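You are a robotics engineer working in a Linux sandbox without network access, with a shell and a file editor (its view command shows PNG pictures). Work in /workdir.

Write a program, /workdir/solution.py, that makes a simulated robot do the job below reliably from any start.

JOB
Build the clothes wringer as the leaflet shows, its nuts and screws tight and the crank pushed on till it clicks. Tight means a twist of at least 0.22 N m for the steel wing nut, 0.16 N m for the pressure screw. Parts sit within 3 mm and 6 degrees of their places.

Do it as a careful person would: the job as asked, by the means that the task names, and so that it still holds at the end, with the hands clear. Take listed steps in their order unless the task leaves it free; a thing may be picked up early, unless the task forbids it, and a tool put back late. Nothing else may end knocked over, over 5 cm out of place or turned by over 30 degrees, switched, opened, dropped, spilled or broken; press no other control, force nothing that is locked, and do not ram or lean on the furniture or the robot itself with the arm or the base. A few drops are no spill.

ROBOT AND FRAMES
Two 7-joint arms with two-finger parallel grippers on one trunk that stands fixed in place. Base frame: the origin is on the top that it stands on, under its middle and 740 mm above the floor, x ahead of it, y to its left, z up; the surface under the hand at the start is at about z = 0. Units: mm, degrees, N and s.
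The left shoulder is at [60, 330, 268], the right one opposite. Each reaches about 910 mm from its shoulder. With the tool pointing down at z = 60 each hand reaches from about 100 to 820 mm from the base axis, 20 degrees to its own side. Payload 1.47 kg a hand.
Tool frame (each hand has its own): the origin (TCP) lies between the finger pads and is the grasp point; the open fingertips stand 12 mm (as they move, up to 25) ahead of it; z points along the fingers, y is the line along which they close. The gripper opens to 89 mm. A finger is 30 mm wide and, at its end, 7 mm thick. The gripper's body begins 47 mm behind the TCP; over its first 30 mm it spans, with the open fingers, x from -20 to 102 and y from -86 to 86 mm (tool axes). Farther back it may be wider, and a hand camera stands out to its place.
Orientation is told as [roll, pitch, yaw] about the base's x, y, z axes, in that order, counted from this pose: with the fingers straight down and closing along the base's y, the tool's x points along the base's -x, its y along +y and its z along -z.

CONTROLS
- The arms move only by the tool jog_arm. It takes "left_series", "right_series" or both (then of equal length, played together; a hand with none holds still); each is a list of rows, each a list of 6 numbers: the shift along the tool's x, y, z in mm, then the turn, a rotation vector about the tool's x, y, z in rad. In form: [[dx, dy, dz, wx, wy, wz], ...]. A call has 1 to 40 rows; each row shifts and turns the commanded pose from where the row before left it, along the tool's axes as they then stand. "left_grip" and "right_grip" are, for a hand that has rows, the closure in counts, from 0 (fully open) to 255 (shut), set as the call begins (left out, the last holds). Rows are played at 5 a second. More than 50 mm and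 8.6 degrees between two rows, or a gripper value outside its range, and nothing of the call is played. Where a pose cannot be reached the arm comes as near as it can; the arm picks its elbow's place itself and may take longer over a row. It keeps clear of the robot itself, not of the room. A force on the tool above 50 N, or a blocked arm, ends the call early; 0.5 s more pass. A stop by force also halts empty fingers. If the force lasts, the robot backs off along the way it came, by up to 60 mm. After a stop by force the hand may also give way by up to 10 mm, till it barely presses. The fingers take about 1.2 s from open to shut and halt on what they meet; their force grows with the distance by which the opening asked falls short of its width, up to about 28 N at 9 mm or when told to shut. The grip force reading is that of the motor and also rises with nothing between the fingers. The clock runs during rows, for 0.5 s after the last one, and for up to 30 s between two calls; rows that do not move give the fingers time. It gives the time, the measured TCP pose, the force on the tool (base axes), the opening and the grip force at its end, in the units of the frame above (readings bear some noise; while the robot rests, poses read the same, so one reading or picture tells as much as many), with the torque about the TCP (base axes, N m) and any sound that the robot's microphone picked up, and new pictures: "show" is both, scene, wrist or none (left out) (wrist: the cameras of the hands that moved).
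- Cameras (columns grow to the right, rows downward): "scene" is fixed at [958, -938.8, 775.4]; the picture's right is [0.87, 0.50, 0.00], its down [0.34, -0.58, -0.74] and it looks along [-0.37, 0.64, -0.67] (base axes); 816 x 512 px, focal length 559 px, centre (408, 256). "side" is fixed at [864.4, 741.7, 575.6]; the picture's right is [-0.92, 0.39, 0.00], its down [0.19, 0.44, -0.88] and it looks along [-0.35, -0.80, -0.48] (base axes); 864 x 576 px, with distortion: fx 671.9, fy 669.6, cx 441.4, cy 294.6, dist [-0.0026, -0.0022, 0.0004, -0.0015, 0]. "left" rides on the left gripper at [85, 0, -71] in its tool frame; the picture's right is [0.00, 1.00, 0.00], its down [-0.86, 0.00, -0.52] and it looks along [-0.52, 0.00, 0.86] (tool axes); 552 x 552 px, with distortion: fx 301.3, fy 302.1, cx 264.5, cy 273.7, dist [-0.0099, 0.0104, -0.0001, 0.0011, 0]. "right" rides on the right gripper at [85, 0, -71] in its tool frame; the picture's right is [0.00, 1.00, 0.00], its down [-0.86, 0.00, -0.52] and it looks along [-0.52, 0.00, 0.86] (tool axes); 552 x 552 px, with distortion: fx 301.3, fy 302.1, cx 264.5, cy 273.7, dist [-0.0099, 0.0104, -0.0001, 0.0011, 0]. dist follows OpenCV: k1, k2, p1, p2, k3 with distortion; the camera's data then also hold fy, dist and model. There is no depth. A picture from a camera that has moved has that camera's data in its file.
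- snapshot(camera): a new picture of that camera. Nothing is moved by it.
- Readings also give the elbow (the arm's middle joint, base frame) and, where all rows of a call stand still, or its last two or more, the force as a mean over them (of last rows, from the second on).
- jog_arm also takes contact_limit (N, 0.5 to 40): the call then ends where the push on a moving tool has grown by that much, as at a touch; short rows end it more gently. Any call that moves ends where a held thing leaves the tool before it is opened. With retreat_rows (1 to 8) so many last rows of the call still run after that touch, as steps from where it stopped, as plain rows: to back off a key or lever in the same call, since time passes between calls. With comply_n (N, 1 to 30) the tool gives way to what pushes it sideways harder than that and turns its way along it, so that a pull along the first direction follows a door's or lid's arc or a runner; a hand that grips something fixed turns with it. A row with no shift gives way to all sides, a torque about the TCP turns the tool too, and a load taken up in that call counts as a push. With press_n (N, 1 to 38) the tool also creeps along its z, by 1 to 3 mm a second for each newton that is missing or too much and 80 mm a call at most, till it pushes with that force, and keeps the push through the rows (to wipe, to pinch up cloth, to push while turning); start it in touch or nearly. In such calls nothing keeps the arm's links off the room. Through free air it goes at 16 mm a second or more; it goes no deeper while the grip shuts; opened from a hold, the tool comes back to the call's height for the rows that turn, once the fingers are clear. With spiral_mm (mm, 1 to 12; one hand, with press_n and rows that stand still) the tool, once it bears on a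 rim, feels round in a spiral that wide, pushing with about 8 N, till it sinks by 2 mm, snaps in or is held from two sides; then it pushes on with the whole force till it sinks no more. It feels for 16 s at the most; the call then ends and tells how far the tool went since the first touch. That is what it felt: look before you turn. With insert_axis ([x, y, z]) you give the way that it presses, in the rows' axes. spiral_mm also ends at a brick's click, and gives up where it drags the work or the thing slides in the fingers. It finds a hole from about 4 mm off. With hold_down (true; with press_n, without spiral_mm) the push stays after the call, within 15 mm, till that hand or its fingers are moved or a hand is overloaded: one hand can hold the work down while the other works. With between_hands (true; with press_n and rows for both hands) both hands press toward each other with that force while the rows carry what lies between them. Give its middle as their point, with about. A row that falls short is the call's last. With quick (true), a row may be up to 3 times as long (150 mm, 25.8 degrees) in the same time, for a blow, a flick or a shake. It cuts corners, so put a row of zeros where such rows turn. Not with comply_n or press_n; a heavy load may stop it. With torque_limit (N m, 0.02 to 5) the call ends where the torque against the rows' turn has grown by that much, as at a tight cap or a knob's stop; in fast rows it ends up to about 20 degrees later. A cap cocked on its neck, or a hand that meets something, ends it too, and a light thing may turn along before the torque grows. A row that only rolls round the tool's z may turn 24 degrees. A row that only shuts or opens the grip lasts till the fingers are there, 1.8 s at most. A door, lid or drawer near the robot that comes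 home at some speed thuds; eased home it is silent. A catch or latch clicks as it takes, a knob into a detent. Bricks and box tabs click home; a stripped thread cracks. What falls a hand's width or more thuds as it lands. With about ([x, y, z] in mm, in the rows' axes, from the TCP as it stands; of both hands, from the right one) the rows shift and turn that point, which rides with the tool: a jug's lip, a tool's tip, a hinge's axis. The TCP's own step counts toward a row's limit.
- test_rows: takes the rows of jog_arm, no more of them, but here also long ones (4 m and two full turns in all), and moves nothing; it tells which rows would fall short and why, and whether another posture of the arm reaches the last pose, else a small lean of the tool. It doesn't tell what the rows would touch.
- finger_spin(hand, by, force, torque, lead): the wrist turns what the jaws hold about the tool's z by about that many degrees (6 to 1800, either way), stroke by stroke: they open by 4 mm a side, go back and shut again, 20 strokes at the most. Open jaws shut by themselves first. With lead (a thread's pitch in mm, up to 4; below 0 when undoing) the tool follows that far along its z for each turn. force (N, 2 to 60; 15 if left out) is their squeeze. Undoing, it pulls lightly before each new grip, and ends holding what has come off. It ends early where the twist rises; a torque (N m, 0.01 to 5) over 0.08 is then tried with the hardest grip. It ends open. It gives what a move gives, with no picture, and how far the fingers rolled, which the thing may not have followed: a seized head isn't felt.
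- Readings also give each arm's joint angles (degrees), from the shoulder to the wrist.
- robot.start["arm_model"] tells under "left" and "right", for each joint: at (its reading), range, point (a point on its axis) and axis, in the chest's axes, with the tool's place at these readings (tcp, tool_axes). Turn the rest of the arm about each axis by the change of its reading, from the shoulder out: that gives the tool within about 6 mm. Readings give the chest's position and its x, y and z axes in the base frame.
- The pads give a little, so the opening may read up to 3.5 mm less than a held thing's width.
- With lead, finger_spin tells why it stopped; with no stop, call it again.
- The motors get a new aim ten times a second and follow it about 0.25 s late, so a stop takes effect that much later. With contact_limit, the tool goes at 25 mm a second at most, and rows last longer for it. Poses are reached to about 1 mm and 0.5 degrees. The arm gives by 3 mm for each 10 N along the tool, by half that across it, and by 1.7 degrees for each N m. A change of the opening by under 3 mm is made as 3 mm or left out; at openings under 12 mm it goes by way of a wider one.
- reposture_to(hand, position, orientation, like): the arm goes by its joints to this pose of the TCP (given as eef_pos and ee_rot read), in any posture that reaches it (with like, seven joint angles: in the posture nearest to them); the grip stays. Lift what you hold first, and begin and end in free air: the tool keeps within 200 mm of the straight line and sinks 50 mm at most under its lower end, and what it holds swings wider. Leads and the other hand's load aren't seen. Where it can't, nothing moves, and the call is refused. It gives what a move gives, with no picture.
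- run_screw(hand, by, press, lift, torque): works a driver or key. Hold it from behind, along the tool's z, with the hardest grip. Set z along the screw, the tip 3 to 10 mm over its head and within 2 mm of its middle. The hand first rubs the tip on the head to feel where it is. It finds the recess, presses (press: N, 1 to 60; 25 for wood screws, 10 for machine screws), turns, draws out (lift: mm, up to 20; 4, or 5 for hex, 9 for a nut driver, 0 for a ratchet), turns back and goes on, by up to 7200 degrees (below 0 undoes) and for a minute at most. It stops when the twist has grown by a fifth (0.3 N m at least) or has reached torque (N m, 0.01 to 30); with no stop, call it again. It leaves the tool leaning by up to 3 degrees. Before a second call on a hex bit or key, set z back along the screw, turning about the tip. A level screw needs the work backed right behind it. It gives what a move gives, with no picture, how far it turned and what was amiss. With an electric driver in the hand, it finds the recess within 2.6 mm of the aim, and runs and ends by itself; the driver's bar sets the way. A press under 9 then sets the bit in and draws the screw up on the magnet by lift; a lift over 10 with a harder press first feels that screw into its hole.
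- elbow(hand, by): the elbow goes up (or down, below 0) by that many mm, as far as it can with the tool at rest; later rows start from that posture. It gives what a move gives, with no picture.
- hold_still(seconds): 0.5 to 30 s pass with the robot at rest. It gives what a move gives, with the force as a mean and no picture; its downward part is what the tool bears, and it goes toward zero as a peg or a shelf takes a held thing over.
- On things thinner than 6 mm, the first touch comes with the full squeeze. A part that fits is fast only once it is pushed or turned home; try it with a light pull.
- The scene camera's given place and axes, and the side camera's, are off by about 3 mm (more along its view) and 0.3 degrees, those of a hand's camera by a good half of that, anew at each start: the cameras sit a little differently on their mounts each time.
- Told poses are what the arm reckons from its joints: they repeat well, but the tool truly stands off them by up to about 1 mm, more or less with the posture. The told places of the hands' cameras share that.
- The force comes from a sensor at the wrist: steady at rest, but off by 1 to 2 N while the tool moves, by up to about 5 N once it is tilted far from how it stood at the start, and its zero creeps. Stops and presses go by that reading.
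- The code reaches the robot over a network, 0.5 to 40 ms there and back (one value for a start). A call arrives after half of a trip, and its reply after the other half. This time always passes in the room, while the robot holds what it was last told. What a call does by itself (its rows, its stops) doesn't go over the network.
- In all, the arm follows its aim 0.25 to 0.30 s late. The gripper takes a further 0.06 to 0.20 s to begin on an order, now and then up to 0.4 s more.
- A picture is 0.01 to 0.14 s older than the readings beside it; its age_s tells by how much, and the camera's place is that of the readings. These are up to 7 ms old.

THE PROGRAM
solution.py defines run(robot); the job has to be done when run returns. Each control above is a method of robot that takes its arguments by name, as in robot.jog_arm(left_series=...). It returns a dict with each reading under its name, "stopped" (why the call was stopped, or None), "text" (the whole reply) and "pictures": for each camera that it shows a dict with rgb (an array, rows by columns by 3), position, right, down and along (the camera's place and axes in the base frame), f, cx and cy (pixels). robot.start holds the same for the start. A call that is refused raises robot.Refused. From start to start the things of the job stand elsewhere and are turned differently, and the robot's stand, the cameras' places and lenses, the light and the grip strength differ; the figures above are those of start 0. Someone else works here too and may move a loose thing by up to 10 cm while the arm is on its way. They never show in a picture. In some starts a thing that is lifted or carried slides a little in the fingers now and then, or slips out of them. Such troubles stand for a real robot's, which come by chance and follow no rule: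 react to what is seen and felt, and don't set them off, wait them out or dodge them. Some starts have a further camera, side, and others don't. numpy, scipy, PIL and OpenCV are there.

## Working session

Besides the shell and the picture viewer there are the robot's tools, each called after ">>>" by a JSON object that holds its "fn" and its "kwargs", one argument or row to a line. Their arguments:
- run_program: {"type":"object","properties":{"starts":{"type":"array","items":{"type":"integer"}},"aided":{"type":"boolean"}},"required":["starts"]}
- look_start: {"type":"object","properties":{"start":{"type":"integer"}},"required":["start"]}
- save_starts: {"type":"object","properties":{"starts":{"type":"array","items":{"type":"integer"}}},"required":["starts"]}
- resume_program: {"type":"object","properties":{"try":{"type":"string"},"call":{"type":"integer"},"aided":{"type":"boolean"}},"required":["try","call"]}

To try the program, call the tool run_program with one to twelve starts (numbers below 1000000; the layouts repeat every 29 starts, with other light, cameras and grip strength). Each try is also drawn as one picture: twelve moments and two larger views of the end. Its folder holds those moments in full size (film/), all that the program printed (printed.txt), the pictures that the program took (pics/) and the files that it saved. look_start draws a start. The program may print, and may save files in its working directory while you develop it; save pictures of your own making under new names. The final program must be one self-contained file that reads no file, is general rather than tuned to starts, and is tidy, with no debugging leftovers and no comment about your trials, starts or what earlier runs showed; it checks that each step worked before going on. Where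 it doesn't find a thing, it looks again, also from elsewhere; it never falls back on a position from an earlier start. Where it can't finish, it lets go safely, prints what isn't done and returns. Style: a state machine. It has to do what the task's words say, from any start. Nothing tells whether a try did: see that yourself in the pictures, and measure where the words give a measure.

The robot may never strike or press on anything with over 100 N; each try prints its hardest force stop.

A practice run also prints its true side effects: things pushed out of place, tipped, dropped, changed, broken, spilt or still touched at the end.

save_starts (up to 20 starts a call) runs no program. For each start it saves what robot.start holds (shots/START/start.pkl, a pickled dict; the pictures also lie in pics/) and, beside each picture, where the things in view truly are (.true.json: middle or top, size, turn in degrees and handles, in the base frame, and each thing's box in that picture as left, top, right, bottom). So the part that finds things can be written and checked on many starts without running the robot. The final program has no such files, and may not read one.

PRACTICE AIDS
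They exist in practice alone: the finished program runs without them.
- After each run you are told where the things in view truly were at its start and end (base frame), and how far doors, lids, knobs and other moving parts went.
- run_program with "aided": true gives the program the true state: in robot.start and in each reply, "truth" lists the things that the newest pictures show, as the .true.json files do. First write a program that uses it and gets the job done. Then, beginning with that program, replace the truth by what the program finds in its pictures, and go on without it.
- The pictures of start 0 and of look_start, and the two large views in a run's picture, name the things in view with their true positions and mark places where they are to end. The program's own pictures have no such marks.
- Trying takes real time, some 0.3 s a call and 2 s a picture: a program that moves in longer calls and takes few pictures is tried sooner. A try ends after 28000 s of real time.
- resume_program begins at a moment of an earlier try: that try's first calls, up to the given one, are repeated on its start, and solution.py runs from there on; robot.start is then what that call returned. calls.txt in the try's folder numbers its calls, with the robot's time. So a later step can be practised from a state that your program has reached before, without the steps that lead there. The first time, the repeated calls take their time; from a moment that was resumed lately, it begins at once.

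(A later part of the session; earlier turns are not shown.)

```bash
cd /workdir/dev; cat p70_job.py x1.py
```

```text
# ---------------------------------------------------------------- the job

class Job:
    """The state machine. Each state is a method that returns the next state."""

    def __init__(self, robot):
        self.robot, readings = robot, dict(robot.start)
        self.left, self.right = self.arms = [Arm(robot, side, readings) for side in ('left', 'right')]
        self.bench, self.todo = None, list(STEPS)
        self.step = self.thing = self.plan = self.way_out = self.last_seen = None
        self.setbacks = self.searches = 0

    @property
    def arm(self):
        return self.plan.arm

    def run(self):
        state = self.wake
        while state:
            try:
                state = state()
            except (Setback, self.robot.Refused) as trouble:
                print(f'{self.todo[0].name}: {trouble}')
                self.setbacks += 1
                state = self.recover if self.setbacks < 5 else None

    # ---- getting about

    def home(self, arm):
        return upright((330, 280, 400), 180) if arm is self.left else upright((400, -600, 380), 150)

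    def go(self, arm, goal, opening=None):
        """Takes a hand to a pose, with the other arm out of its way."""
        other = self.right if arm is self.left else self.left
        if gap(other.pose, self.home(other))[0] > 20:
            other.travel(self.home(other), self.bench.ceiling)
        arm.travel(goal, self.bench.ceiling, opening)

    def look_at(self, spot, distance, choice=0):
        """A picture of a spot from above, by the handiest arm; other choices look from other sides."""
        options = []
        for arm, yaw in itertools.product(self.arms, range(0, 360, 90)):
            tool = upright((0, 0, 0), yaw, 14)
            tool = shifted(tool, spot - apply(tool @ CAMERA, (0, -0.15 * distance, distance)))
            skin = apply(tool, hand_shape(89).skin)
            tool = shifted(tool, Z * max(0.0, np.max(self.bench.ceiling(skin) - skin[:, 2])))
            if arm.chain.solve(tool) is not None:
                options.append((strain(arm, tool) + gap(arm.pose, tool)[0] / 600, arm, tool))
        if not options:
            raise Setback('no hand can look there')
        _, arm, tool = sorted(options, key=lambda option: option[0])[choice % len(options)]
        self.go(arm, tool, 89)
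        return arm.look()

    # ---- looking round

    def wake(self):
        for arm in (self.right, self.left):
            arm.move(shifted(arm.aim, Z * (390 - arm.aim[2, 3])), pace=45)
        self.left.unwind(self.home(self.left))
        self.right.unwind(upright((480, -150, 350), 180, 6))
        return self.find_frame

    def find_frame(self):
        view, sort = self.right.look(), KINDS['frame']
        guesses = sweep(view, FRAME, np.eye(4), (470, view.pose[1, 3]), 230, sort.period, 4)
        where, likely = max((track(view, FRAME, guess, sort.doubt) for _, guess in guesses), key=lambda found: found[1])
        self.bench = Bench(where if where[1, 0] > 0 else where @ flat(0, 0, 0, 180))
        return self.survey

    def tray_spot(self, side):
        return self.bench.frame[:3, 3] + ((60, side * 330, 0) if side else (165, 0, 0))

    def survey(self):
        x, y, _ = self.bench.frame[:3, 3]
        sightings = []
        for arm, side, trays in ((self.left, 1, (1,)), (self.right, -1, (0, -1))):
            views = []
            for yaw in (180 + side * 90, 180, 180 - side * 150):
                self.go(arm, upright((x, y + side * 85, 295), yaw, 10))
                views.append(arm.look())
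            arm.mount, frame = calibrate(views, self.bench.frame)
            self.bench.set_frame(frame)
            for tray in trays:
                spot = self.tray_spot(tray)
                self.go(arm, upright(spot + (-15, 0, 260 if tray else 240), 180, 14))
                view = arm.look()
                self.bench.add_tray(view, tray, spot[:2])
                sightings += self.bench.sightings(view, self.bench.missing(), spot[:2], 220)
        self.bench.take_in(sightings, 0.6)
        return self.choose

    def search(self):
        """Looks for a part where it was seen last, then over the trays and the frame, each time from another side."""
        spots = [self.tray_spot(side) for side in (0, -1, 1)] + [self.bench.frame[:3, 3] - (110, 0, 0)]
        if self.last_seen is not None:
            spots.insert(0, self.last_seen * (1, 1, 0))
        turn, index = divmod(self.searches, len(spots))
        if turn == 2:
            raise Setback(f'no {self.step.kind} is to be found')
        self.searches += 1
        view = self.look_at(spots[index], 330 if self.step.long else 260, turn)
        self.bench.review(view)
        self.bench.take_in(self.bench.sightings(view, self.bench.missing(), spots[index][:2], 190), 0.65)
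        return self.choose

    # ---- taking a part

    def choose(self):
        if not self.todo:
            return self.finish
        self.step = self.todo[0]
        loose = self.bench.loose(self.step.kind)
        found = make_plan(self.bench, self.arms, loose, self.step)
        if found:
            self.thing, self.plan = found
            return self.approach
        found = make_detour(self.bench, self.arms, loose, self.step)
        if found:
            self.step, self.thing, self.plan = found
            return self.approach
        return self.search

    def forget(self):
        self.bench.things.remove(self.thing)
        self.last_seen, self.searches, self.thing = self.thing.pose[:3, 3], 0, None

    def approach(self):
        """Comes down to the part in two stages and measures it at each."""
        arm, thing, plan, sort = self.arm, self.thing, self.plan, KINDS[self.thing.kind]
        self.go(arm, shifted(thing.pose @ plan.grip.pose @ pose((0, 0, -30)), Z * 70), plan.opening)
        others, far = self.bench.solids(thing), arm.look()
        guess = thing.pose
        thing.pose, likely = track(far, thing.shape, guess, sort.doubt, others)
        if likely < 0.55 * sort.usual:
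            self.forget()
            return self.search
        if not self.bench.room_for(thing.pose @ plan.grip.pose, plan.opening, thing, 0.2):
            raise Setback('there is no room for the fingers')
        self.way_out = arm.aim
        arm.move(thing.pose @ plan.grip.pose @ pose((0, 0, -28)), rest=1)
        near = arm.look()
        thing.pose = refine([far, near], thing.shape, thing.pose, guess, sort.doubt, others)
        if (likeness(near, thing.shape, thing.pose, others) or likely) < 0.45 * sort.usual:
            self.forget()
            return self.search
        return self.take

    def take(self):
        arm, thing, grip = self.arm, self.thing, self.plan.grip
        tool = thing.pose @ grip.pose
        near = tool @ pose((0, 0, -20))
        if arm.play(arm.way_to(near, 5) + arm.way_to(tool, 3.5, start=near), contact_limit=5):
            raise Setback('the fingers met something beside the part')
        miss = (inverse(arm.pose) @ tool)[:3, 3] * (1, 0, 1)
        arm.grip(0)
        if not -4 < arm.opening - grip.width < 2:
            raise Setback(f'the fingers shut to {arm.opening:.1f} mm')
        arm.load = (thing.shape, pose(miss) @ inverse(grip.pose))
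        arm.move(shifted(arm.aim, Z * 32), pace=8)
        self.way_out = None
        return self.carry

    # ---- putting it in

    def aim_for(self, height, offset=(0, 0, 0)):
        return self.bench.frame @ self.step.off(self.plan.goal, height, offset) @ inverse(self.arm.load[1])

    def standing(self):
        """The held part's height on its way in, and its offset from that way."""
        axes = self.step.axes
        where = inverse(self.bench.frame @ self.plan.goal @ axes) @ self.arm.pose @ self.arm.load[1] @ axes
        return where[2, 3], np.r_[where[:2, 3], np.radians(yaw_of(where)) * POST]

    def compare(self):
        """Measures the held part and the frame in one picture."""
        arm, bench, (shape, held) = self.arm, self.bench, self.arm.load
        view, others = arm.look(), bench.wringer()
        into = np.kron(np.eye(2), self.plan.grip.pose[:3, :3] ** 2)
        usual, slid = (track(view, shape, view.tool @ held, np.sqrt(into @ doubt ** 2), others)
                       for doubt in (spread(0.7, 0.4, 0.7, 0.3, 0.6, 0.2), spread(5, 0.5, 4, 1.5, 5, 0.3)))
        where, likely = slid if slid[1] > usual[1] + 0.08 else usual
        arm.load = (shape, inverse(view.tool) @ where)
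        others = [(shape, where)] + bench.built()
        if likeness(view, FRAME, bench.frame, others) is not None:
            bench.set_frame(refine([view], FRAME, bench.frame, bench.frame, spread(1, 1, 0.4, 0.1, 0.1, 0.2), others))

    def carry(self):
        arm, step = self.arm, self.step
        outside = step.standoff(self.aim_for(step.rims[0] + 4))
        if step.long and step.lasting and not step.aslant:
            self.go(arm, shifted(outside, X * 65 + Z * max(0.0, 285 - outside[2, 3])))
            self.compare()
            self.go(arm, self.aim_for(step.rims[0] + 6))
        else:
            self.go(arm, outside)
            self.compare()
            self.way_out = outside
            arm.move(self.aim_for(step.rims[0] + 5), pace=12, rest=1)
        self.way_out = outside
        self.compare()
        return self.insert

    def descent(self, height, floor):
        """Heights down to the floor, close together where the part passes a rim."""
        while height > floor:
            slow = any(-3.5 < height - rim < 5 for rim in (*self.step.rims, 0))
            height = max(floor, height - (1.0 if slow else 4.0))
            yield height

    def insert(self):
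        """Lowers the part along its way in; where it catches on a rim, tries beside that place."""
        arm, step, release = self.arm, self.step, self.plan.release
        hunt, offset, height = Hunt(step), np.zeros(3), step.rims[0] + 3
        floor = step.rims[0] - 6 if step.twist else release or (0 if step.aslant else -4)
        arm.move(self.aim_for(height), pace=4, rest=3)
        free, axes = arm.wrench, (self.bench.frame @ self.plan.goal @ step.axes)[:3, :3]
        for _ in range(25):
            lag = np.clip(self.standing()[1] - offset, -1, 1) * (1, 1, step.long)
            stopped = arm.play([self.aim_for(h, offset - lag) for h in self.descent(height, floor)], contact_limit=3)
            height, place = self.standing()
            force, torque = (arm.wrench - free).reshape(2, 3) @ axes
            print('    down', 'stop' if stopped else 'free', round(height, 1), place, force, torque)
            if stopped and 'as much as was asked' not in stopped:
                raise Setback(stopped)
            if step.twist and (not stopped or force[2] > 0.7):
                return self.fasten
            if not stopped or height < release + 2.5:
                return self.let_go
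            if force[2] > 0.7:
                hunt.caught(place, -1000 * torque[1] / force[2] - arm.load[1][:3, 0] @ arm.load[1][:3, 3])
                offset, height = hunt.best(), height + 2.5
                arm.play([self.aim_for(height, place), self.aim_for(height, offset)], rest=2)
        raise Setback('the part does not go in')

    def fasten(self):
        return self.let_go

    def let_go(self):
        arm, thing = self.arm, self.thing
        thing.pose = arm.pose @ arm.load[1]
        arm.grip(parting_opening(self.plan.grip))
        arm.load = None
        away = self.step.standoff(arm.aim)
        arm.move(away if self.step.aslant else shifted(away, Z * 20), pace=10, rest=1)
        self.way_out = None
        if not self.step.lasting:
            thing.pose = self.bench.frame @ self.plan.goal
            return self.choose
        return self.press_crank if thing.kind == 'crank' else self.check

    def press_crank(self):
        return self.check

    def check(self):
        bench, thing, goal = self.bench, self.thing, self.plan.goal
        if thing.kind == 'board':
            goal = flat(0, np.sign(goal[1, 3]) * 53.5, 74, 0)
        if self.step.twist or thing.kind == 'crank':
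            goal = inverse(bench.frame) @ thing.pose
        view = self.arm.look()
        doubt = spread(1.5, 1.5, 3, 0.01 if 'roller' in thing.kind else 2, 2, 0.01 if thing.kind == 'spring' else 1)
        where, likely = track(view, thing.shape, bench.frame @ goal, doubt, bench.wringer())
        thing.seat = goal
        bench.set_frame(bench.frame)
        self.todo.pop(0)
        self.setbacks, self.searches, self.last_seen = 0, 0, None
        return self.choose

    # ---- trouble, and the end

    def recover(self):
        arm = self.arm
        holding = arm.load and arm.opening > self.plan.grip.width - 4
        if not holding:
            arm.load = None
            arm.grip(self.plan.opening)
        if self.way_out is not None:
            arm.move(self.way_out, pace=10)
            self.way_out = None
        if holding:
            return self.carry
        if self.thing:
            self.forget()
        return self.search

    def finish(self):
        return None


def run(robot):
    Job(robot).run()
import os
START = int(os.getcwd().split('start')[-1].split('_')[0]) if 'start' in os.getcwd() else 0
SUB = {0: 'pan bearing roller saddle spring bar beam', 1: 'pan bearing roller saddle spring bar beam', 7: 'bearing roller saddle spring bar beam',
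       5: 'bearing roller crank', 6: 'bearing roller crank', 10: 'beam nut', 14: 'beam nut', 15: 'beam screw', 8: 'beam screw', 16: 'beam nut', 22: 'board', 23: 'board'}
T_MAX = 520
def EXTRA(job):
    job.todo = [s for s in STEPS if s.kind.split()[-1] in SUB.get(START, SUB[0]).split()]
    if START in (5, 6):
        job.todo[-1].goals = [pose((171, 0, 106.3))]
        KINDS['crank'].grips = [Grip(pose((0, 38, 0)) @ g.pose, g.width, 0) for g in grips(X, 10, [(0, -7, 0)], (0, 10, 20))]
_choose = Job.choose
def _ch(s):
    if START in (22, 23) and not s.bench.built():
        s.bench.things += [Thing(t.kind, s.bench.frame @ t.goals[0], t.goals[0]) for t in STEPS if t.kind in ('crank roller', 'bar', 'beam')]
    out = _choose(s)
    if s.todo and s.todo[0].kind == 'crank' and out == s.search:
        b = s.bench; th = b.loose('crank')[0]
        for g in KINDS['crank'].grips:
            tl = th.pose @ g.pose; h = hand_shape(16); print([round(clearance(h, tl @ pose((0, 0, -k)), [(SMALL_TRAY, b.trays[0])]), 1) for k in (0, 30)], s.right.chain.solve(tl), th.pose[:3, 2:].T)
            print(g.pose[:3, 3], pick_opening(b, s.right, th, g), [(t.kind, round(clearance(h, tl, [(t.shape, t.pose)]), 1)) for t in b.things if clearance(h, tl, [(t.shape, t.pose)]) < 2], [release_height(b, s.right, th, g, goal, s.step) for goal in s.step.goals])
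        return None
    return out
Job.choose = _ch
def _st(s, tag):
    a = s.arm; w = inverse(s.bench.frame) @ a.pose
    print('    ', tag, 't %.0f' % DEV['t'], 'tcp', w[:3, 3], 'yaw %.1f' % a.chain.wound_yaw(a.pose), 'w %.1f' % a.opening, a.wrench - s.free0, a.readings.get('sound', ''))
def _turn(s, deg, pace=22.0):
    a = s.arm; n = max(1, int(np.ceil(abs(deg) / pace)))
    return [a.aim @ pose(rotation=rot(Z, deg * (i + 1) / n)) for i in range(n)]
def _fasten(s):
    a = s.arm; s.free0 = np.zeros(6); _st(s, 'touch')
    a.play([shifted(a.aim, Z * 3)], rest=3); s.free0 = a.wrench; _st(s, 'lifted')
    if START in (16, 8):
        a.play([shifted(a.aim, X * 2.0)], rest=1)
        a.line(shifted(a.aim, -Z * 8), pace=1, contact_limit=3); _st(s, 'off by 2')
        a.play([], rest=3, press_n=6, spiral_mm=3); _st(s, 'spiral')
    else:
        a.play([], rest=5, press_n=5); _st(s, 'pressed')
    if START == 14:
        for i in range(3):
            a.call('finger_spin', hand=a.side, by=720, force=20, torque=0.3, lead=1.5); a.aim = a.pose; _st(s, 'spin'); a.look(); _truth(s)
        return s.let_go
    for k in range(34):
        y0 = a.chain.wound_yaw(a.pose); tight = False
        if k < 1:
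            for i in range(4): a.play(_turn(s, 45, 12), press_n=5); _st(s, 'q%d' % i)
        else:
            st = a.play(_turn(s, 180), press_n=4, torque_limit=0.08); _st(s, 'stroke %d' % k)
            while st and y0 - a.chain.wound_yaw(a.pose) < 176:
                a.play(_turn(s, 4), rest=2); _st(s, 'fine')
                tq = abs((a.wrench - s.free0)[5])
                if tq > (1.0 if START == 10 else 0.34): tight = True; break
                if tq < 0.03: st = a.play(_turn(s, max(1, 180 - (y0 - a.chain.wound_yaw(a.pose))), 10), press_n=4, torque_limit=0.08); _st(s, 'more')
        if tight: break
        if k < 3:
            keep = a.aim; a.play([shifted(keep, Z * 2)], rest=3); _st(s, 'pull'); a.play([keep], rest=1)
        if k in (1, 5): a.look(); _truth(s)
        a.play([a.aim] + _turn(s, -180), 46)
        a.grip(0)
        if k < 4: _st(s, 'regrip')
    return s.let_go
Job.fasten = _fasten
def _press(s):
    b = s.bench; s.thing.seat = inverse(b.frame) @ s.thing.pose
    s.arm.look()
    def pusher(arm, end, x):
        r = rot(Y, end * 20) @ rot(Z, 0 if end < 0 else 180) @ DOWN
        corner = r @ np.array([-15.5, 0, fingertip(0)])
        return b.frame @ pose(np.array([x, 0, 106.3]) - corner, r)
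    back, push = pusher(s.right, -1, -137), pusher(s.left, 1, s.thing.seat[0, 3] + 6.3)
    ax = b.frame[:3, 0]
    print('   ik', s.right.chain.solve(back), s.left.chain.solve(push), b.room_for(shifted(back, -ax * 3), 0, None, 0), b.room_for(shifted(push, ax * 3), 0, None, 0))
    s.go(s.right, shifted(back, -ax * 15), 0)
    s.left.travel(shifted(push, ax * 15), b.ceiling, 0)
    v = s.left.look(); print('   crank', (inverse(b.frame) @ track(v, s.thing.shape, s.thing.pose, spread(4, 1, 1, 8, 2, 2), b.wringer(s.thing))[0]).round(2))
    for a in s.arms: a.play([], rest=3)
    f0 = [a.wrench for a in s.arms]
    def st(tag): print('    ', tag, [(round((inverse(b.frame) @ a.pose)[0, 3], 1), ((a.wrench - f)[:3] @ b.frame[:3, :3]).round(1)) for a, f in zip(s.arms, f0)])
    st('free'); print('   nominal', (inverse(b.frame) @ push)[0, 3], (inverse(b.frame) @ back)[0, 3])
    s.right.line(shifted(s.right.aim, ax * 25), pace=1.5, contact_limit=3); st('backed')
    s.left.line(shifted(s.left.aim, -ax * 30), pace=1.5, contact_limit=3); st('met')
    for i in range(22):
        fl, fr = [abs((a.wrench - f)[:3] @ ax) for a, f in zip(s.arms, f0)]
        if fl > 42: break
        if fl - fr > 2: s.right.play([shifted(s.right.aim, ax * min(2, (fl - fr) * 0.2))])
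        s.left.play([shifted(s.left.aim, -ax * 1.5)], rest=2); st('push')
    for i in range(2):
        s.left.move(shifted(s.left.aim, ax * (4 + 12 * i)), pace=3); s.right.move(shifted(s.right.aim, -ax * (4 + 8 * i)), pace=3)
    v = s.left.look(); print('   crank', (inverse(b.frame) @ track(v, s.thing.shape, shifted(s.thing.pose, -ax * 6), spread(4, 1, 1, 8, 2, 2), b.wringer(s.thing))[0]).round(2))
    s.right.travel(s.home(s.right), b.ceiling); s.left.travel(s.home(s.left), b.ceiling)
    return None
Job.press_crank = _press
```

```bash
cd /workdir/dev; cat tail.py build.py show.py lib.py
```

```text
# ======== dev hooks
import pickle, os, glob, time, traceback
np.set_printoptions(precision=2, suppress=True, linewidth=170)
DEV = dict(calls=0, shots=[], n=0, last=None)
class _Robot:
    def __init__(s, r): s._r = r; s.start = r.start; s.Refused = r.Refused
    def __getattr__(s, k):
        f = getattr(s._r, k)
        def g(**a):
            DEV['calls'] += 1
            rep = f(**a)
            if k != 'snapshot':
                extra = [l for l in rep['text'].split('\n') if not l.startswith(('t:', 'left_', 'right_', 'chest', 'left joints', 'right joints')) and l.strip()]
                if extra or rep['stopped']: print('   #%d' % DEV['calls'], k, (rep['stopped'] or '').replace("the force on the tool changed by as much as was asked; the commanded pose now lies on the row's line, as far along as the tool got", 'CONTACT'), [e[:200] for e in extra if rep['stopped'] is None or rep['stopped'] not in e])
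                DEV['t'] = rep['t']; DEV['rep'] = rep
                if rep['t'] > globals().get('T_MAX', 1e9): raise SystemError('dev time cap')
            if rep.get('truth'): DEV['truth'] = rep['truth']; DEV['truth_no'] = DEV['calls']
            return rep
        return g
_look = Arm.look
def _lk(s):
    pic = s.robot.snapshot(camera=s.side)['pictures'][s.side]
    v = View(pic, s.opening, s.mount); v.no = DEV['calls']; v.side = s.side
    pickle.dump(dict(pic=pic, opening=s.opening, mount=s.mount, side=s.side, state=DEV.get('state'), truth=DEV.get('truth') if DEV.get('truth_no') == v.no else None), open('v%04d.pkl' % v.no, 'wb'))
    return v
Arm.look = _lk
def _name(shape): return next((k for k, v in SHAPES.items() if v is shape), '?')
_refine = refine
def refine(views, shape, where, prior, doubt, others=(), **k):
    out = _refine(views, shape, where, prior, doubt, others, **k)
    if not DEV.get('quiet'):
        v = views[-1]
        DEV.setdefault('fits', []).append(dict(no=v.no, kind=_name(shape), where=out, prior=prior, doubt=doubt, others=[(_name(a), b) for a, b in others], state=DEV.get('state')))
        print('    fit v%d %s d' % (v.no, _name(shape)), untwist(inverse(prior) @ out) * [1, 1, 1, 57.3, 57.3, 57.3], 'like %.2f' % (likeness(v, shape, out, others) or -1))
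    return out
def _quiet(f):
    def g(*a, **k):
        q = DEV.get('quiet'); DEV['quiet'] = True
        try: return f(*a, **k)
        finally: DEV['quiet'] = q
    return g
Bench.sightings = _quiet(Bench.sightings); Bench.review = _quiet(Bench.review)
_travel = Arm.travel
def _tr(s, goal, *a, **k):
    _travel(s, goal, *a, **k); DEV.setdefault('lag', []).append((DEV['calls'], s.side, untwist(inverse(goal) @ s.pose) * [1, 1, 1, 57.3, 57.3, 57.3], bool(s.load)))
Arm.travel = _tr
_NM = {'drip pan': 'pan', 'brass bearing': 'bearing', 'saddle block': 'saddle', 'coil spring': 'spring', 'pressure bar': 'bar', 'top beam': 'beam', 'steel wing nut': 'nut', 'pressure screw': 'screw', 'feed board': 'board', 'wringer frame': 'frame'}
def _truth(job):
    if DEV.get('truth') and job.thing:
        c = [t for t in DEV['truth'] if _NM.get(t['name'], t['name']) == job.thing.kind]
        if c:
            t = min(c, key=lambda t: np.linalg.norm(np.array(t['centre']) - job.thing.pose[:3, 3]))
            f = [t for t in DEV['truth'] if t['name'] == 'wringer frame']
            print('    TRUTH', job.thing.kind, 'in frame', apply(inverse(job.bench.frame), t['centre']).round(1), 'yaw', t.get('yaw'), 'tilt', t.get('tilt'), 'minus mine', (t['centre'] - job.thing.pose[:3, 3]).round(1), 'frame err', f and (f[0]['centre'] - job.bench.frame[:3, 3])[:2].round(1), round(yaw_of(job.bench.frame), 1))
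def _dump(job):
    def enc(v):
        if isinstance(v, Plan): return ('plan', v.arm.side, {k: x for k, x in vars(v).items() if k != 'arm'})
        return v
    d = dict(job={k: enc(v) for k, v in vars(job).items() if k not in ('robot', 'arms', 'left', 'right', 'todo')}, todo=[s.name for s in job.todo],
             arms={a.side: dict(aim=a.aim, mount=a.mount, load=a.load and (_name(a.load[0]), a.load[1]), told_opening=a.told_opening) for a in job.arms},
             readings={k: v for k, v in job.left.readings.items() if k not in ('pictures', 'truth')}, calls=DEV['calls'])
    return d
class _U(pickle.Unpickler):
    def find_class(s, m, n): return globals()[n] if n in ('Bench', 'Thing', 'Grip', 'Plan', 'Step') else super().find_class(m, n)
def _plain(o):
    if type(o).__name__ in ('Bench', 'Thing', 'Grip', 'Step'):
        if id(o) not in _plain.m: _plain.m[id(o)] = {'__cls': type(o).__name__}; _plain.m[id(o)].update({k: _plain(v) for k, v in vars(o).items()})
        return _plain.m[id(o)]
    if isinstance(o, dict): return {k: _plain(v) for k, v in o.items()}
    if isinstance(o, (list, tuple)): return type(o)(_plain(v) for v in o)
    return o
def _unplain(o):
    if isinstance(o, dict) and '__cls' in o:
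        if id(o) not in _unplain.m:
            x = object.__new__(globals()[o['__cls']]); _unplain.m[id(o)] = x
            vars(x).update({k: _unplain(v) for k, v in o.items() if k != '__cls'})
        return _unplain.m[id(o)]
    if isinstance(o, dict): return {k: _unplain(v) for k, v in o.items()}
    if isinstance(o, (list, tuple)): return type(o)(_unplain(v) for v in o)
    return o
def _wrap(name):
    f = getattr(Job, name)
    def g(s):
        DEV['state'] = (name, s.todo[0].name if s.todo else None)
        _plain.m = {}
        pickle.dump(dict(_plain(_dump(s)), state=name), open('s%04d.pkl' % DEV['calls'], 'wb'))
        pickle.dump(DEV.get('fits', []), open('fits.pkl', 'wb'))
        print('[%d t=%.0f r=%.0f] %s: %s' % (DEV['calls'], DEV.get('t', 0), time.time() - DEV['t0'], name, DEV['state'][1]),
              (s.plan.arm.side, s.plan.grip.pose[:3, 3], round(s.plan.grip.cost, 1), s.plan.opening, s.plan.release, s.step.lasting, round(tilt_of(s.plan.goal))) if name == 'approach' else (s.arm.opening, s.arm.wrench) if name == 'carry' else '')
        if STOP and (name, DEV['state'][1]) == STOP: return None
        out = f(s)
        if name in ('check', 'approach'): _truth(s)
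        return out
    g.__name__ = name
    setattr(Job, name, g)
for _n in STATES: _wrap(_n) if hasattr(Job, _n) else None
def run(robot):
    import contextlib
    with open('log.txt', 'w', buffering=1) as log, contextlib.redirect_stdout(log): _run(robot)
    print(open('log.txt').read().strip().split('\n')[-1])
def _run(robot):
    DEV['t0'] = time.time()
    r = _Robot(robot); first = None
    if RESUME:
        _unplain.m = {}; raw = pickle.load(open(RESUME, 'rb')); d = _unplain(raw)
        r.start = {**d['readings'], **robot.start}; DEV['calls'] = d['calls']
    job = Job(r)
    if RESUME:
        for k, v in d['job'].items():
            if isinstance(v, tuple) and v and isinstance(v[0], str) and v[0] == 'plan':
                v = Plan(arm=getattr(job, v[1]), **v[2])
            setattr(job, k, v)
        job.todo = [s for s in STEPS if s.name in d['todo']]
        if job.step and job.step.lasting: job.step = job.todo[0]
        for a in job.arms:
            vars(a).update(d['arms'][a.side]); a.load = a.load and (SHAPES[a.load[0]], a.load[1])
        Job.wake = lambda s: getattr(s, FIRST or d['state'])
    try:
        if 'EXTRA' in globals(): EXTRA(job)
        job.run()
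    except Exception:
        traceback.print_exc(file=__import__('sys').stdout)
    pickle.dump(DEV.get('fits', []), open('fits.pkl', 'wb'))
    pickle.dump(DEV.get('lag', []), open('lag.pkl', 'wb'))
    print('END', DEV.get('state'), 'calls', DEV['calls'], 't', DEV.get('t'), 'real', round(time.time() - DEV['t0']))
import sys,glob,argparse
a=argparse.ArgumentParser(); a.add_argument('--resume'); a.add_argument('--stop'); a.add_argument('--first'); a.add_argument('--extra'); a.add_argument('--skip',type=int,default=0); a.add_argument('--final',action='store_true'); a=a.parse_args()
src='\n\n'.join(open(f).read().strip('\n')+'\n' for f in sorted(glob.glob('/workdir/dev/p[0-9][0-9]_*.py')))
if not a.final:
    res=None
    if a.resume: r,c=a.resume.split(':'); res=f'/workdir/runs/{r}/s{int(c):04d}.pkl'; open(res)
    src+=f"\nRESUME={res!r}; STOP={tuple(a.stop.split(':')) if a.stop else None!r}; FIRST={a.first!r}; SKIP={a.skip}\n"
    src+="STATES='wake find_frame survey choose search approach take carry insert fasten tighten let_go press_crank check recover finish give_up inspect put_down'.split()\n"
    if a.extra: src+='\n'+open('/workdir/dev/'+a.extra).read()
    src+=open('/workdir/dev/tail.py').read()
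compile(src,'solution.py','exec'); open('/workdir/solution.py','w').write(src); print(len(src.split('\n')),'lines')
from lib import *
import argparse
a=argparse.ArgumentParser(); a.add_argument('items',nargs='+'); a.add_argument('-s',type=float,default=1); a.add_argument('-m',type=float); a.add_argument('-c',type=int,default=3); a.add_argument('-p',action='store_true'); a=a.parse_args()
ims=[]
for it in a.items:
    r,ns=it.split(':')
    for n in ns.split(','): ims.append(shown(r,int(n),a.s,a.m,a.p))
montage(ims,a.c,'/workdir/pics/m.png')
import glob,pickle,time,os
for _f in sorted(glob.glob('/workdir/dev/p[0-9][0-9]_*.py')): exec(compile(open(_f).read(),_f,'exec'))
from tools import montage
def mk(shot,mount=np.eye(4)): return View(shot['pic'],shot['read'][shot['cam']+'_grip_width'],mount)
def draw(v,items,scale=2,margin=None,others=()):
    im=cv2.resize(v.rgb.clip(0,255).astype(np.uint8),None,fx=scale,fy=scale,interpolation=cv2.INTER_CUBIC); al=[]
    for k,(sh,T) in enumerate(items):
        P,_=v.edges(sh,T,others); uv=v.project(apply(T,P)); al.append(uv)
        for u in uv: cv2.circle(im,tuple(((u+.5)*scale*8-4).round().astype(int)),8,[(255,0,255),(0,255,255),(255,255,0)][k%3],-1,cv2.LINE_AA,3)
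    al=np.vstack(al) if al else []
    if len(al) and margin is not None:
        a=np.maximum((al.min(0)-margin)*scale,0).astype(int); b=((al.max(0)+margin)*scale).astype(int); im=im[a[1]:b[1],a[0]:b[0]]
    return im
np.set_printoptions(precision=2,suppress=True,linewidth=160)
def view(run,no):
    d=pickle.load(open(f'/workdir/runs/{run}/v{no:04d}.pkl','rb')); return View(d['pic'],d['opening'],d['mount'])
def fits(run): return pickle.load(open(f'/workdir/runs/{run}/fits.pkl','rb'))
def shown(run,no,scale=2,margin=None,plain=False):
    v=view(run,no); im=cv2.resize(v.rgb.clip(0,255).astype(np.uint8),None,fx=scale,fy=scale,interpolation=cv2.INTER_CUBIC); al=[]
    for k,f in enumerate([f for f in fits(run) if f['no']==no and f['kind'] in SHAPES]):
        P,_=v.edges(SHAPES[f['kind']],f['where'],[(SHAPES[a],b) for a,b in f['others'] if a in SHAPES]); uv=v.project(apply(f['where'],P))
        if f['kind']!='frame' or not al: al.append(uv)
        if not plain:
          for u in uv: cv2.circle(im,tuple(((u+.5)*scale*8-4).round().astype(int)),8,[(255,0,255),(0,255,255),(255,255,0)][k%3],-1,cv2.LINE_AA,3)
    al=np.vstack(al) if al else []
    if len(al) and margin is not None:
        a=np.maximum((al.min(0)-margin)*scale,0).astype(int); b=((al.max(0)+margin)*scale).astype(int); im=im[a[1]:b[1],a[0]:b[0]]
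    cv2.putText(im,f'{run[4:]} {no}',(3,14),0,.5,(255,255,0),1)
    return im
```

```bash
cd /workdir/runs; grep -v "^    fit" 011_start14/log.txt | cut -c1-260 | tail -60; echo ======; grep -v "^    fit" 011_start15/log.txt | cut -c1-220 | tail -110
```

```text
    down stop 9.9 [0.11 0.41 0.48] [-0.08  0.22  0.41] [-0.04  0.05  0.02]
   #86 jog_arm stopped in row 3 (right hand): CONTACT []
    down stop 10.0 [-0.06 -0.13  0.48] [-0.3  -0.01  0.41] [ 0.    0.01 -0.  ]
   #87 jog_arm stopped in row 3 (right hand): CONTACT []
    down stop 10.3 [-0.24 -0.    0.48] [-0.44  0.25  0.41] [-0.    0.01  0.  ]
   #88 jog_arm stopped in row 2 (right hand): CONTACT []
    down stop 10.4 [-0.15 -0.24  0.48] [-0.26  0.35  0.91] [-0.04  0.01  0.02]
[88 t=143 r=582] fasten: right wing nut 
     touch t 143 tcp [-117.88   19.85  243.44] yaw 242.3 w 3.8 [-0.4  -0.1   0.7   0.   -0.02  0.01] 
     lifted t 144 tcp [-117.73   18.34  246.44] yaw 242.3 w 3.8 [0. 0. 0. 0. 0. 0.] 
     pressed t 146 tcp [-117.05   18.02  243.33] yaw 242.3 w 3.8 [-0.75 -0.24  3.13 -0.01  0.07 -0.01] 
   #91 finger_spin  ['fingers rolled: 720.0', 'strokes: 5']
     spin t 194 tcp [-118.69   22.68  240.04] yaw 62.4 w 12.8 [-0.05 -0.13 -0.17  0.   -0.01 -0.01] 
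    TRUTH nut in frame [-118.1   22.5  213.8] yaw -118.0 tilt 0 minus mine [-230.3   -6.3  211.6] frame err [-1.3 -1.4] 92.1
   #93 finger_spin  ['fingers rolled: 720.0', 'strokes: 5']
     spin t 250 tcp [-118.09   22.66  238.24] yaw 62.0 w 12.8 [ 0.35 -0.29  0.47  0.04  0.03  0.  ] 
    TRUTH nut in frame [-118.1   22.5  213.8] yaw -118.0 tilt 0 minus mine [-230.3   -6.3  211.6] frame err [-1.3 -1.4] 92.1
   #95 finger_spin  ['fingers rolled: 720.0', 'strokes: 5']
     spin t 301 tcp [-118.29   22.77  238.24] yaw 61.3 w 12.8 [-0.08 -0.64 -0.08  0.08  0.01  0.02] 
    TRUTH nut in frame [-118.1   22.5  213.8] yaw -119.0 tilt 0 minus mine [-230.3   -6.3  211.6] frame err [-1.3 -1.4] 92.1
[96 t=301 r=1365] let_go: right wing nut 
[98 t=304 r=1373] check: right wing nut 
    TRUTH nut in frame [-118.1   22.5  213.8] yaw -119.0 tilt 0 minus mine [-0.3 -0.1 12.7] frame err [-1.3 -1.4] 92.1
[99 t=304 r=1374] choose: left wing nut 
[99 t=304 r=1374] approach: left wing nut ('right', array([ 0.  ,  0.  , 36.98]), 0.0, 17.5, 0.0, True, 0)
    TRUTH nut in frame [-118.1   22.5  213.8] yaw -119.0 tilt 0 minus mine [-227.4  -66.1  211.5] frame err [-1.3 -1.4] 92.1
[103 t=312 r=1396] take: left wing nut 
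[106 t=318 r=1414] carry: left wing nut (3.8, array([-0.4 , -0.5 , -0.3 ,  0.08, -0.05,  0.  ]))
[110 t=323 r=1435] insert: left wing nut 
   #112 jog_arm stopped in row 7 (right hand): CONTACT []
    down stop 9.5 [0.58 0.77 1.08] [-0.63  0.32  0.11] [-0.   -0.07 -0.01]
   #113 jog_arm stopped in row 2 (right hand): CONTACT []
    down stop 9.5 [0.58 0.77 1.08] [ 0.16 -0.01  0.61] [-0.03 -0.06  0.  ]
   #114 jog_arm stopped in row 2 (right hand): CONTACT []
    down stop 9.5 [0.55 0.81 1.08] [ 3.32 -1.3  -0.1 ] [-0.05 -0.08 -0.01]
   #115 jog_arm stopped in row 2 (right hand): CONTACT []
    down stop 9.5 [0.55 0.81 1.28] [ 3.32 -1.4  -0.2 ] [-0.05 -0.07  0.01]
   #116 jog_arm stopped in row 2 (right hand): CONTACT []
    down stop 9.5 [0.58 0.71 1.08] [ 0.66 -0.12  0.31] [-0.04 -0.09  0.03]
   #117 jog_arm stopped in row 2 (right hand): CONTACT []
    down stop 9.5 [0.59 0.81 1.08] [ 0.35 -0.31  0.81] [-0.04 -0.09  0.03]
[117 t=331 r=1467] fasten: left wing nut 
     touch t 331 tcp [119.3  -19.19 241.88] yaw 272.3 w 3.8 [ 0.4   0.2   0.6   0.1  -0.03  0.03] 
     lifted t 333 tcp [118.42 -18.76 244.88] yaw 272.3 w 3.8 [0. 0. 0. 0. 0. 0.] 
     pressed t 334 tcp [118.88 -19.68 241.98] yaw 272.3 w 3.8 [-1.12 -0.67  4.6  -0.03  0.01  0.01] 
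   #120 finger_spin  ['fingers rolled: 720.0', 'strokes: 5']
     spin t 381 tcp [118.09 -19.15 240.08] yaw 92.2 w 12.8 [-0.45 -0.66  0.89  0.01  0.05 -0.01] 
    TRUTH nut in frame [-117.4   22.1  214. ] yaw -119.0 tilt 0 minus mine [-227.4  -66.1  211.5] frame err [-1.4 -0.5] 91.8
   #122 finger_spin  ['fingers rolled: 720.0', 'strokes: 5']
     spin t 450 tcp [117.99 -19.05 238.08] yaw 92.1 w 12.8 [-0.36 -0.57  1.99 -0.03  0.05  0.01] 
    TRUTH nut in frame [-117.4   22.1  214. ] yaw -119.0 tilt 0 minus mine [-227.4  -66.1  211.5] frame err [-1.4 -0.5] 91.8
   #124 finger_spin  ['fingers rolled: 720.0', 'strokes: 5']
     spin t 513 tcp [118.28 -19.26 238.08] yaw 91.8 w 12.8 [-0.47 -0.99  1.28  0.06  0.05 -0.01] 
    TRUTH nut in frame [-117.4   22.1  214. ] yaw -119.0 tilt 0 minus mine [-227.4  -66.1  211.5] frame err [-1.4 -0.5] 91.8
[125 t=513 r=2328] let_go: left wing nut 
[127 t=515 r=2335] check: left wing nut 
    TRUTH nut in frame [-117.4   22.1  214. ] yaw -119.0 tilt 0 minus mine [ -34.1 -236.6   11.8] frame err [-1.4 -0.5] 91.8
[128 t=515 r=2336] choose: None 
[128 t=515 r=2336] finish: None 
END ('finish', None) calls 128 t 515.4 real 2336
======
   #254 jog_arm  ['the left forearm leant on something, up to 12 N']
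     fine t 414 tcp [-57.18  -0.81 232.24] yaw 166.8 w 8.0 [ 0.01 -0.13  0.66  0.07 -0.13  0.2 ] 
   #255 jog_arm  ['the left forearm leant on something, up to 14 N']
     fine t 415 tcp [-57.2   -1.01 232.34] yaw 162.4 w 8.0 [-0.35 -0.07  0.8   0.06 -0.12  0.27] 
   #256 jog_arm  ['the left forearm leant on something, up to 14 N']
     fine t 416 tcp [-57.22  -1.11 232.34] yaw 158.7 w 8.0 [-0.41 -0.34  0.71  0.08 -0.13  0.29] 
   #257 jog_arm  ['the left forearm leant on something, up to 11 N']
     fine t 417 tcp [-57.3   -1.   232.34] yaw 154.7 w 8.0 [-0.62 -0.66  0.46  0.03 -0.11  0.32] 
   #258 jog_arm  ['the left forearm leant on something, up to 14 N']
     fine t 418 tcp [-57.22  -1.11 232.44] yaw 151.7 w 8.8 [-0.37 -1.69  0.8   0.12 -0.1   0.94] 
[258 t=418 r=1680] let_go: right pressure screw 
   #259 jog_arm  ['the left forearm leant on something, up to 11 N']
   #260 jog_arm  ['the left forearm leant on something, up to 11 N']
[260 t=421 r=1690] check: right pressure screw 
    TRUTH screw in frame [-133.5 -137.2   27.7] yaw 90.0 tilt 0 minus mine [ 145.7  -57.4 -142.8] frame err [-0.5  0.6] 97.5
[261 t=421 r=1692] choose: left pressure screw 
[261 t=421 r=1692] approach: left pressure screw ('right', array([ 0. ,  0. , 60.7]), 0.0, 21.4, 0.0, True, 0)
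   #262 jog_arm  ['the left forearm leant on something, up to 15 N']
   #264 jog_arm  ['the left forearm leant on something, up to 11 N']
    TRUTH screw in frame [-133.5 -137.2   27.7] yaw 90.0 tilt 0 minus mine [-1.2  0.5 25.4] frame err [-0.5  0.6] 97.5
[265 t=428 r=1714] take: left pressure screw 
   #266 jog_arm  ['the left forearm leant on something, up to 15 N']
   #267 jog_arm  ['the left forearm leant on something, up to 12 N']
   #268 jog_arm  ['the left forearm leant on something, up to 14 N']
[268 t=433 r=1735] carry: left pressure screw (8.0, array([-0.2 ,  0.  ,  0.  ,  0.  , -0.01,  0.  ]))
   #269 jog_arm  ['the left forearm leant on something, up to 20 N']
   #271 jog_arm  ['the left forearm leant on something, up to 20 N']
[272 t=438 r=1763] insert: left pressure screw 
   #273 jog_arm  ['the left forearm leant on something, up to 16 N']
   #274 jog_arm  ['the left forearm leant on something, up to 16 N']
    down free 19.2 [-0.57 -0.04  0.8 ] [-0.04 -0.06  0.12] [ 0.01 -0.    0.  ]
[274 t=442 r=1776] fasten: left pressure screw 
     touch t 442 tcp [ 59.42   0.3  251.4 ] yaw 277.9 w 8.0 [-0.2   0.1   0.2  -0.02 -0.01  0.02] 
   #275 jog_arm  ['the left forearm leant on something, up to 15 N']
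     lifted t 443 tcp [ 59.43   0.4  254.3 ] yaw 277.9 w 8.0 [0. 0. 0. 0. 0. 0.] 
   #276 jog_arm  ['the left forearm leant on something, up to 15 N']
     pressed t 445 tcp [ 59.51   0.2  243.4 ] yaw 278.0 w 8.0 [ 0.17  0.06  0.03  0.   -0.01  0.  ] 
   #277 jog_arm  ['the left forearm leant on something, up to 18 N']
     q0 t 446 tcp [ 59.83  -0.44 241.  ] yaw 232.9 w 8.0 [-0.46 -0.26  4.04  0.01  0.02  0.03] 
   #278 jog_arm  ['the left forearm leant on something, up to 20 N']
     q1 t 447 tcp [ 59.55  -0.31 240.8 ] yaw 187.8 w 8.0 [ 1.04 -0.56  3.84  0.11 -0.08  0.04] 
   #279 jog_arm  ['the left forearm leant on something, up to 21 N']
     q2 t 449 tcp [ 59.19   0.04 240.5 ] yaw 142.8 w 8.0 [-0.56 -1.76  4.54 -0.19 -0.1   0.03] 
   #280 jog_arm  ['the left forearm leant on something, up to 15 N']
     q3 t 450 tcp [ 59.05   0.47 240.4 ] yaw 98.0 w 8.0 [ 1.24 -1.36  2.84 -0.29 -0.13  0.03] 
   #281 jog_arm  ['the left forearm leant on something, up to 13 N']
     pull t 452 tcp [ 59.23   0.34 240.3 ] yaw 97.9 w 8.0 [ 0.23 -1.77 -0.59 -0.03 -0.02 -0.04] 
   #282 jog_arm  ['the left forearm leant on something, up to 13 N']
   #283 jog_arm  ['the left forearm leant on something, up to 17 N']
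   #284 jog_arm  ['the left forearm leant on something, up to 13 N']
     regrip t 457 tcp [ 59.68   0.69 239.2 ] yaw 278.3 w 8.0 [ 0.05  0.03  0.47  0.   -0.02  0.01] 
   #285 jog_arm  ['the left forearm leant on something, up to 15 N']
     stroke 1 t 461 tcp [ 59.38  -0.08 238.8 ] yaw 97.7 w 8.0 [-1.16  0.14  4.64 -0.32 -0.04  0.04] 
   #286 jog_arm  ['the left forearm leant on something, up to 14 N']
     pull t 462 tcp [ 59.28  -0.07 238.9 ] yaw 98.1 w 8.0 [-0.33  0.46  0.72 -0.19 -0.09 -0.01] 
   #287 jog_arm  ['the left forearm leant on something, up to 12 N']
    TRUTH screw in frame [ 59.4  -0.2 205.5] yaw 98.0 tilt 0 minus mine [-162.2  173.5  203.4] frame err [-0.8  1. ] 97.5
   #289 jog_arm  ['the left forearm leant on something, up to 16 N']
   #290 jog_arm  ['the left forearm leant on something, up to 11 N']
     regrip t 468 tcp [ 59.66   0.49 237.9 ] yaw 278.1 w 8.0 [ 0.11  0.07  1.72  0.02 -0.03 -0.01] 
   #291 jog_arm  ['the left forearm leant on something, up to 14 N']
     stroke 2 t 472 tcp [ 59.29   0.74 237.4 ] yaw 98.3 w 8.0 [-0.06  0.14  3.34 -0.18 -0.08  0.03] 
   #292 jog_arm  ['the left forearm leant on something, up to 14 N']
     pull t 473 tcp [ 59.45   0.42 237.6 ] yaw 98.3 w 8.0 [ 0.03 -0.23 -0.97 -0.01 -0.02 -0.03] 
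   #293 jog_arm  ['the left forearm leant on something, up to 11 N']
   #294 jog_arm  ['the left forearm leant on something, up to 12 N']
   #295 jog_arm  ['the left forearm leant on something, up to 10 N']
     regrip t 479 tcp [ 59.35   0.43 237.1 ] yaw 278.3 w 8.0 [-0.34 -0.15  2.01  0.03 -0.01  0.  ] 
   #296 jog_arm  ['the left forearm leant on something, up to 14 N']
     stroke 3 t 482 tcp [ 59.73   0.28 236.6 ] yaw 98.1 w 8.0 [-0.56  0.14  2.84  0.   -0.01  0.04] 
   #297 jog_arm  ['the left forearm leant on something, up to 12 N']
   #298 jog_arm  ['the left forearm leant on something, up to 10 N']
     regrip t 487 tcp [ 59.7    0.08 236.2 ] yaw 278.2 w 8.0 [-0.13  0.03  2.04 -0.01  0.    0.  ] 
   #299 jog_arm  ['the left forearm leant on something, up to 12 N']
     stroke 4 t 491 tcp [ 59.3    0.04 235.9 ] yaw 98.0 w 8.0 [-1.26 -0.86  4.94 -0.03  0.01  0.04] 
   #300 jog_arm  ['the left forearm leant on something, up to 11 N']
   #301 jog_arm  ['the left forearm leant on something, up to 12 N']
   #302 jog_arm  ['the left forearm leant on something, up to 14 N']
     stroke 5 t 500 tcp [ 59.52   0.21 235.5 ] yaw 98.1 w 8.0 [-0.06 -0.46  3.14 -0.02  0.01  0.04] 
    TRUTH screw in frame [ 59.4  -0.2 202.5] yaw 98.0 tilt 0 minus mine [-162.2  173.5  200.4] frame err [-0.8  1. ] 97.5
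   #304 jog_arm  ['the left forearm leant on something, up to 12 N']
   #305 jog_arm  ['the left forearm leant on something, up to 10 N']
   #306 jog_arm  ['the left forearm leant on something, up to 13 N']
     stroke 6 t 509 tcp [ 59.22   0.25 234.8 ] yaw 97.9 w 8.0 [-0.66 -0.76  3.34  0.03 -0.02  0.04] 
   #307 jog_arm  ['the left forearm leant on something, up to 12 N']
   #308 jog_arm  ['the left forearm leant on something, up to 10 N']
   #309 jog_arm  ['the left forearm leant on something, up to 12 N']
     stroke 7 t 517 tcp [ 59.26   0.55 234.3 ] yaw 98.1 w 8.0 [ 1.04 -1.66  3.14 -0.03 -0.02  0.02] 
   #310 jog_arm  ['the left forearm leant on something, up to 12 N']
Traceback (most recent call last):
  File "solution.py", line 1691, in _run
    job.run()
    ~~~~~~~^^
  File "solution.py", line 1202, in run
    state = state()
  File "solution.py", line 1662, in g
    out = f(s)
  File "solution.py", line 1535, in _fasten
    a.play([a.aim] + _turn(s, -180), 46)
    ~~~~~~^^^^^^^^^^^^^^^^^^^^^^^^^^^^^^
  File "solution.py", line 748, in play
    stopped = self.call('jog_arm', **{f'{self.side}_series': rows}, **options)['stopped']
              ~~~~~~~~~^^^^^^^^^^^^^^^^^^^^^^^^^^^^^^^^^^^^^^^^^^^^^^^^^^^^^^^
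  File "solution.py", line 734, in call
    reply = getattr(self.robot, control)(**arguments)
  File "solution.py", line 1587, in g
    if rep['t'] > globals().get('T_MAX', 1e9): raise SystemError('dev time cap')
                                               ^^^^^^^^^^^^^^^^^^^^^^^^^^^^^^^^^
SystemError: dev time cap
END ('fasten', 'left pressure screw') calls 310 t 520.2 real 2124
```

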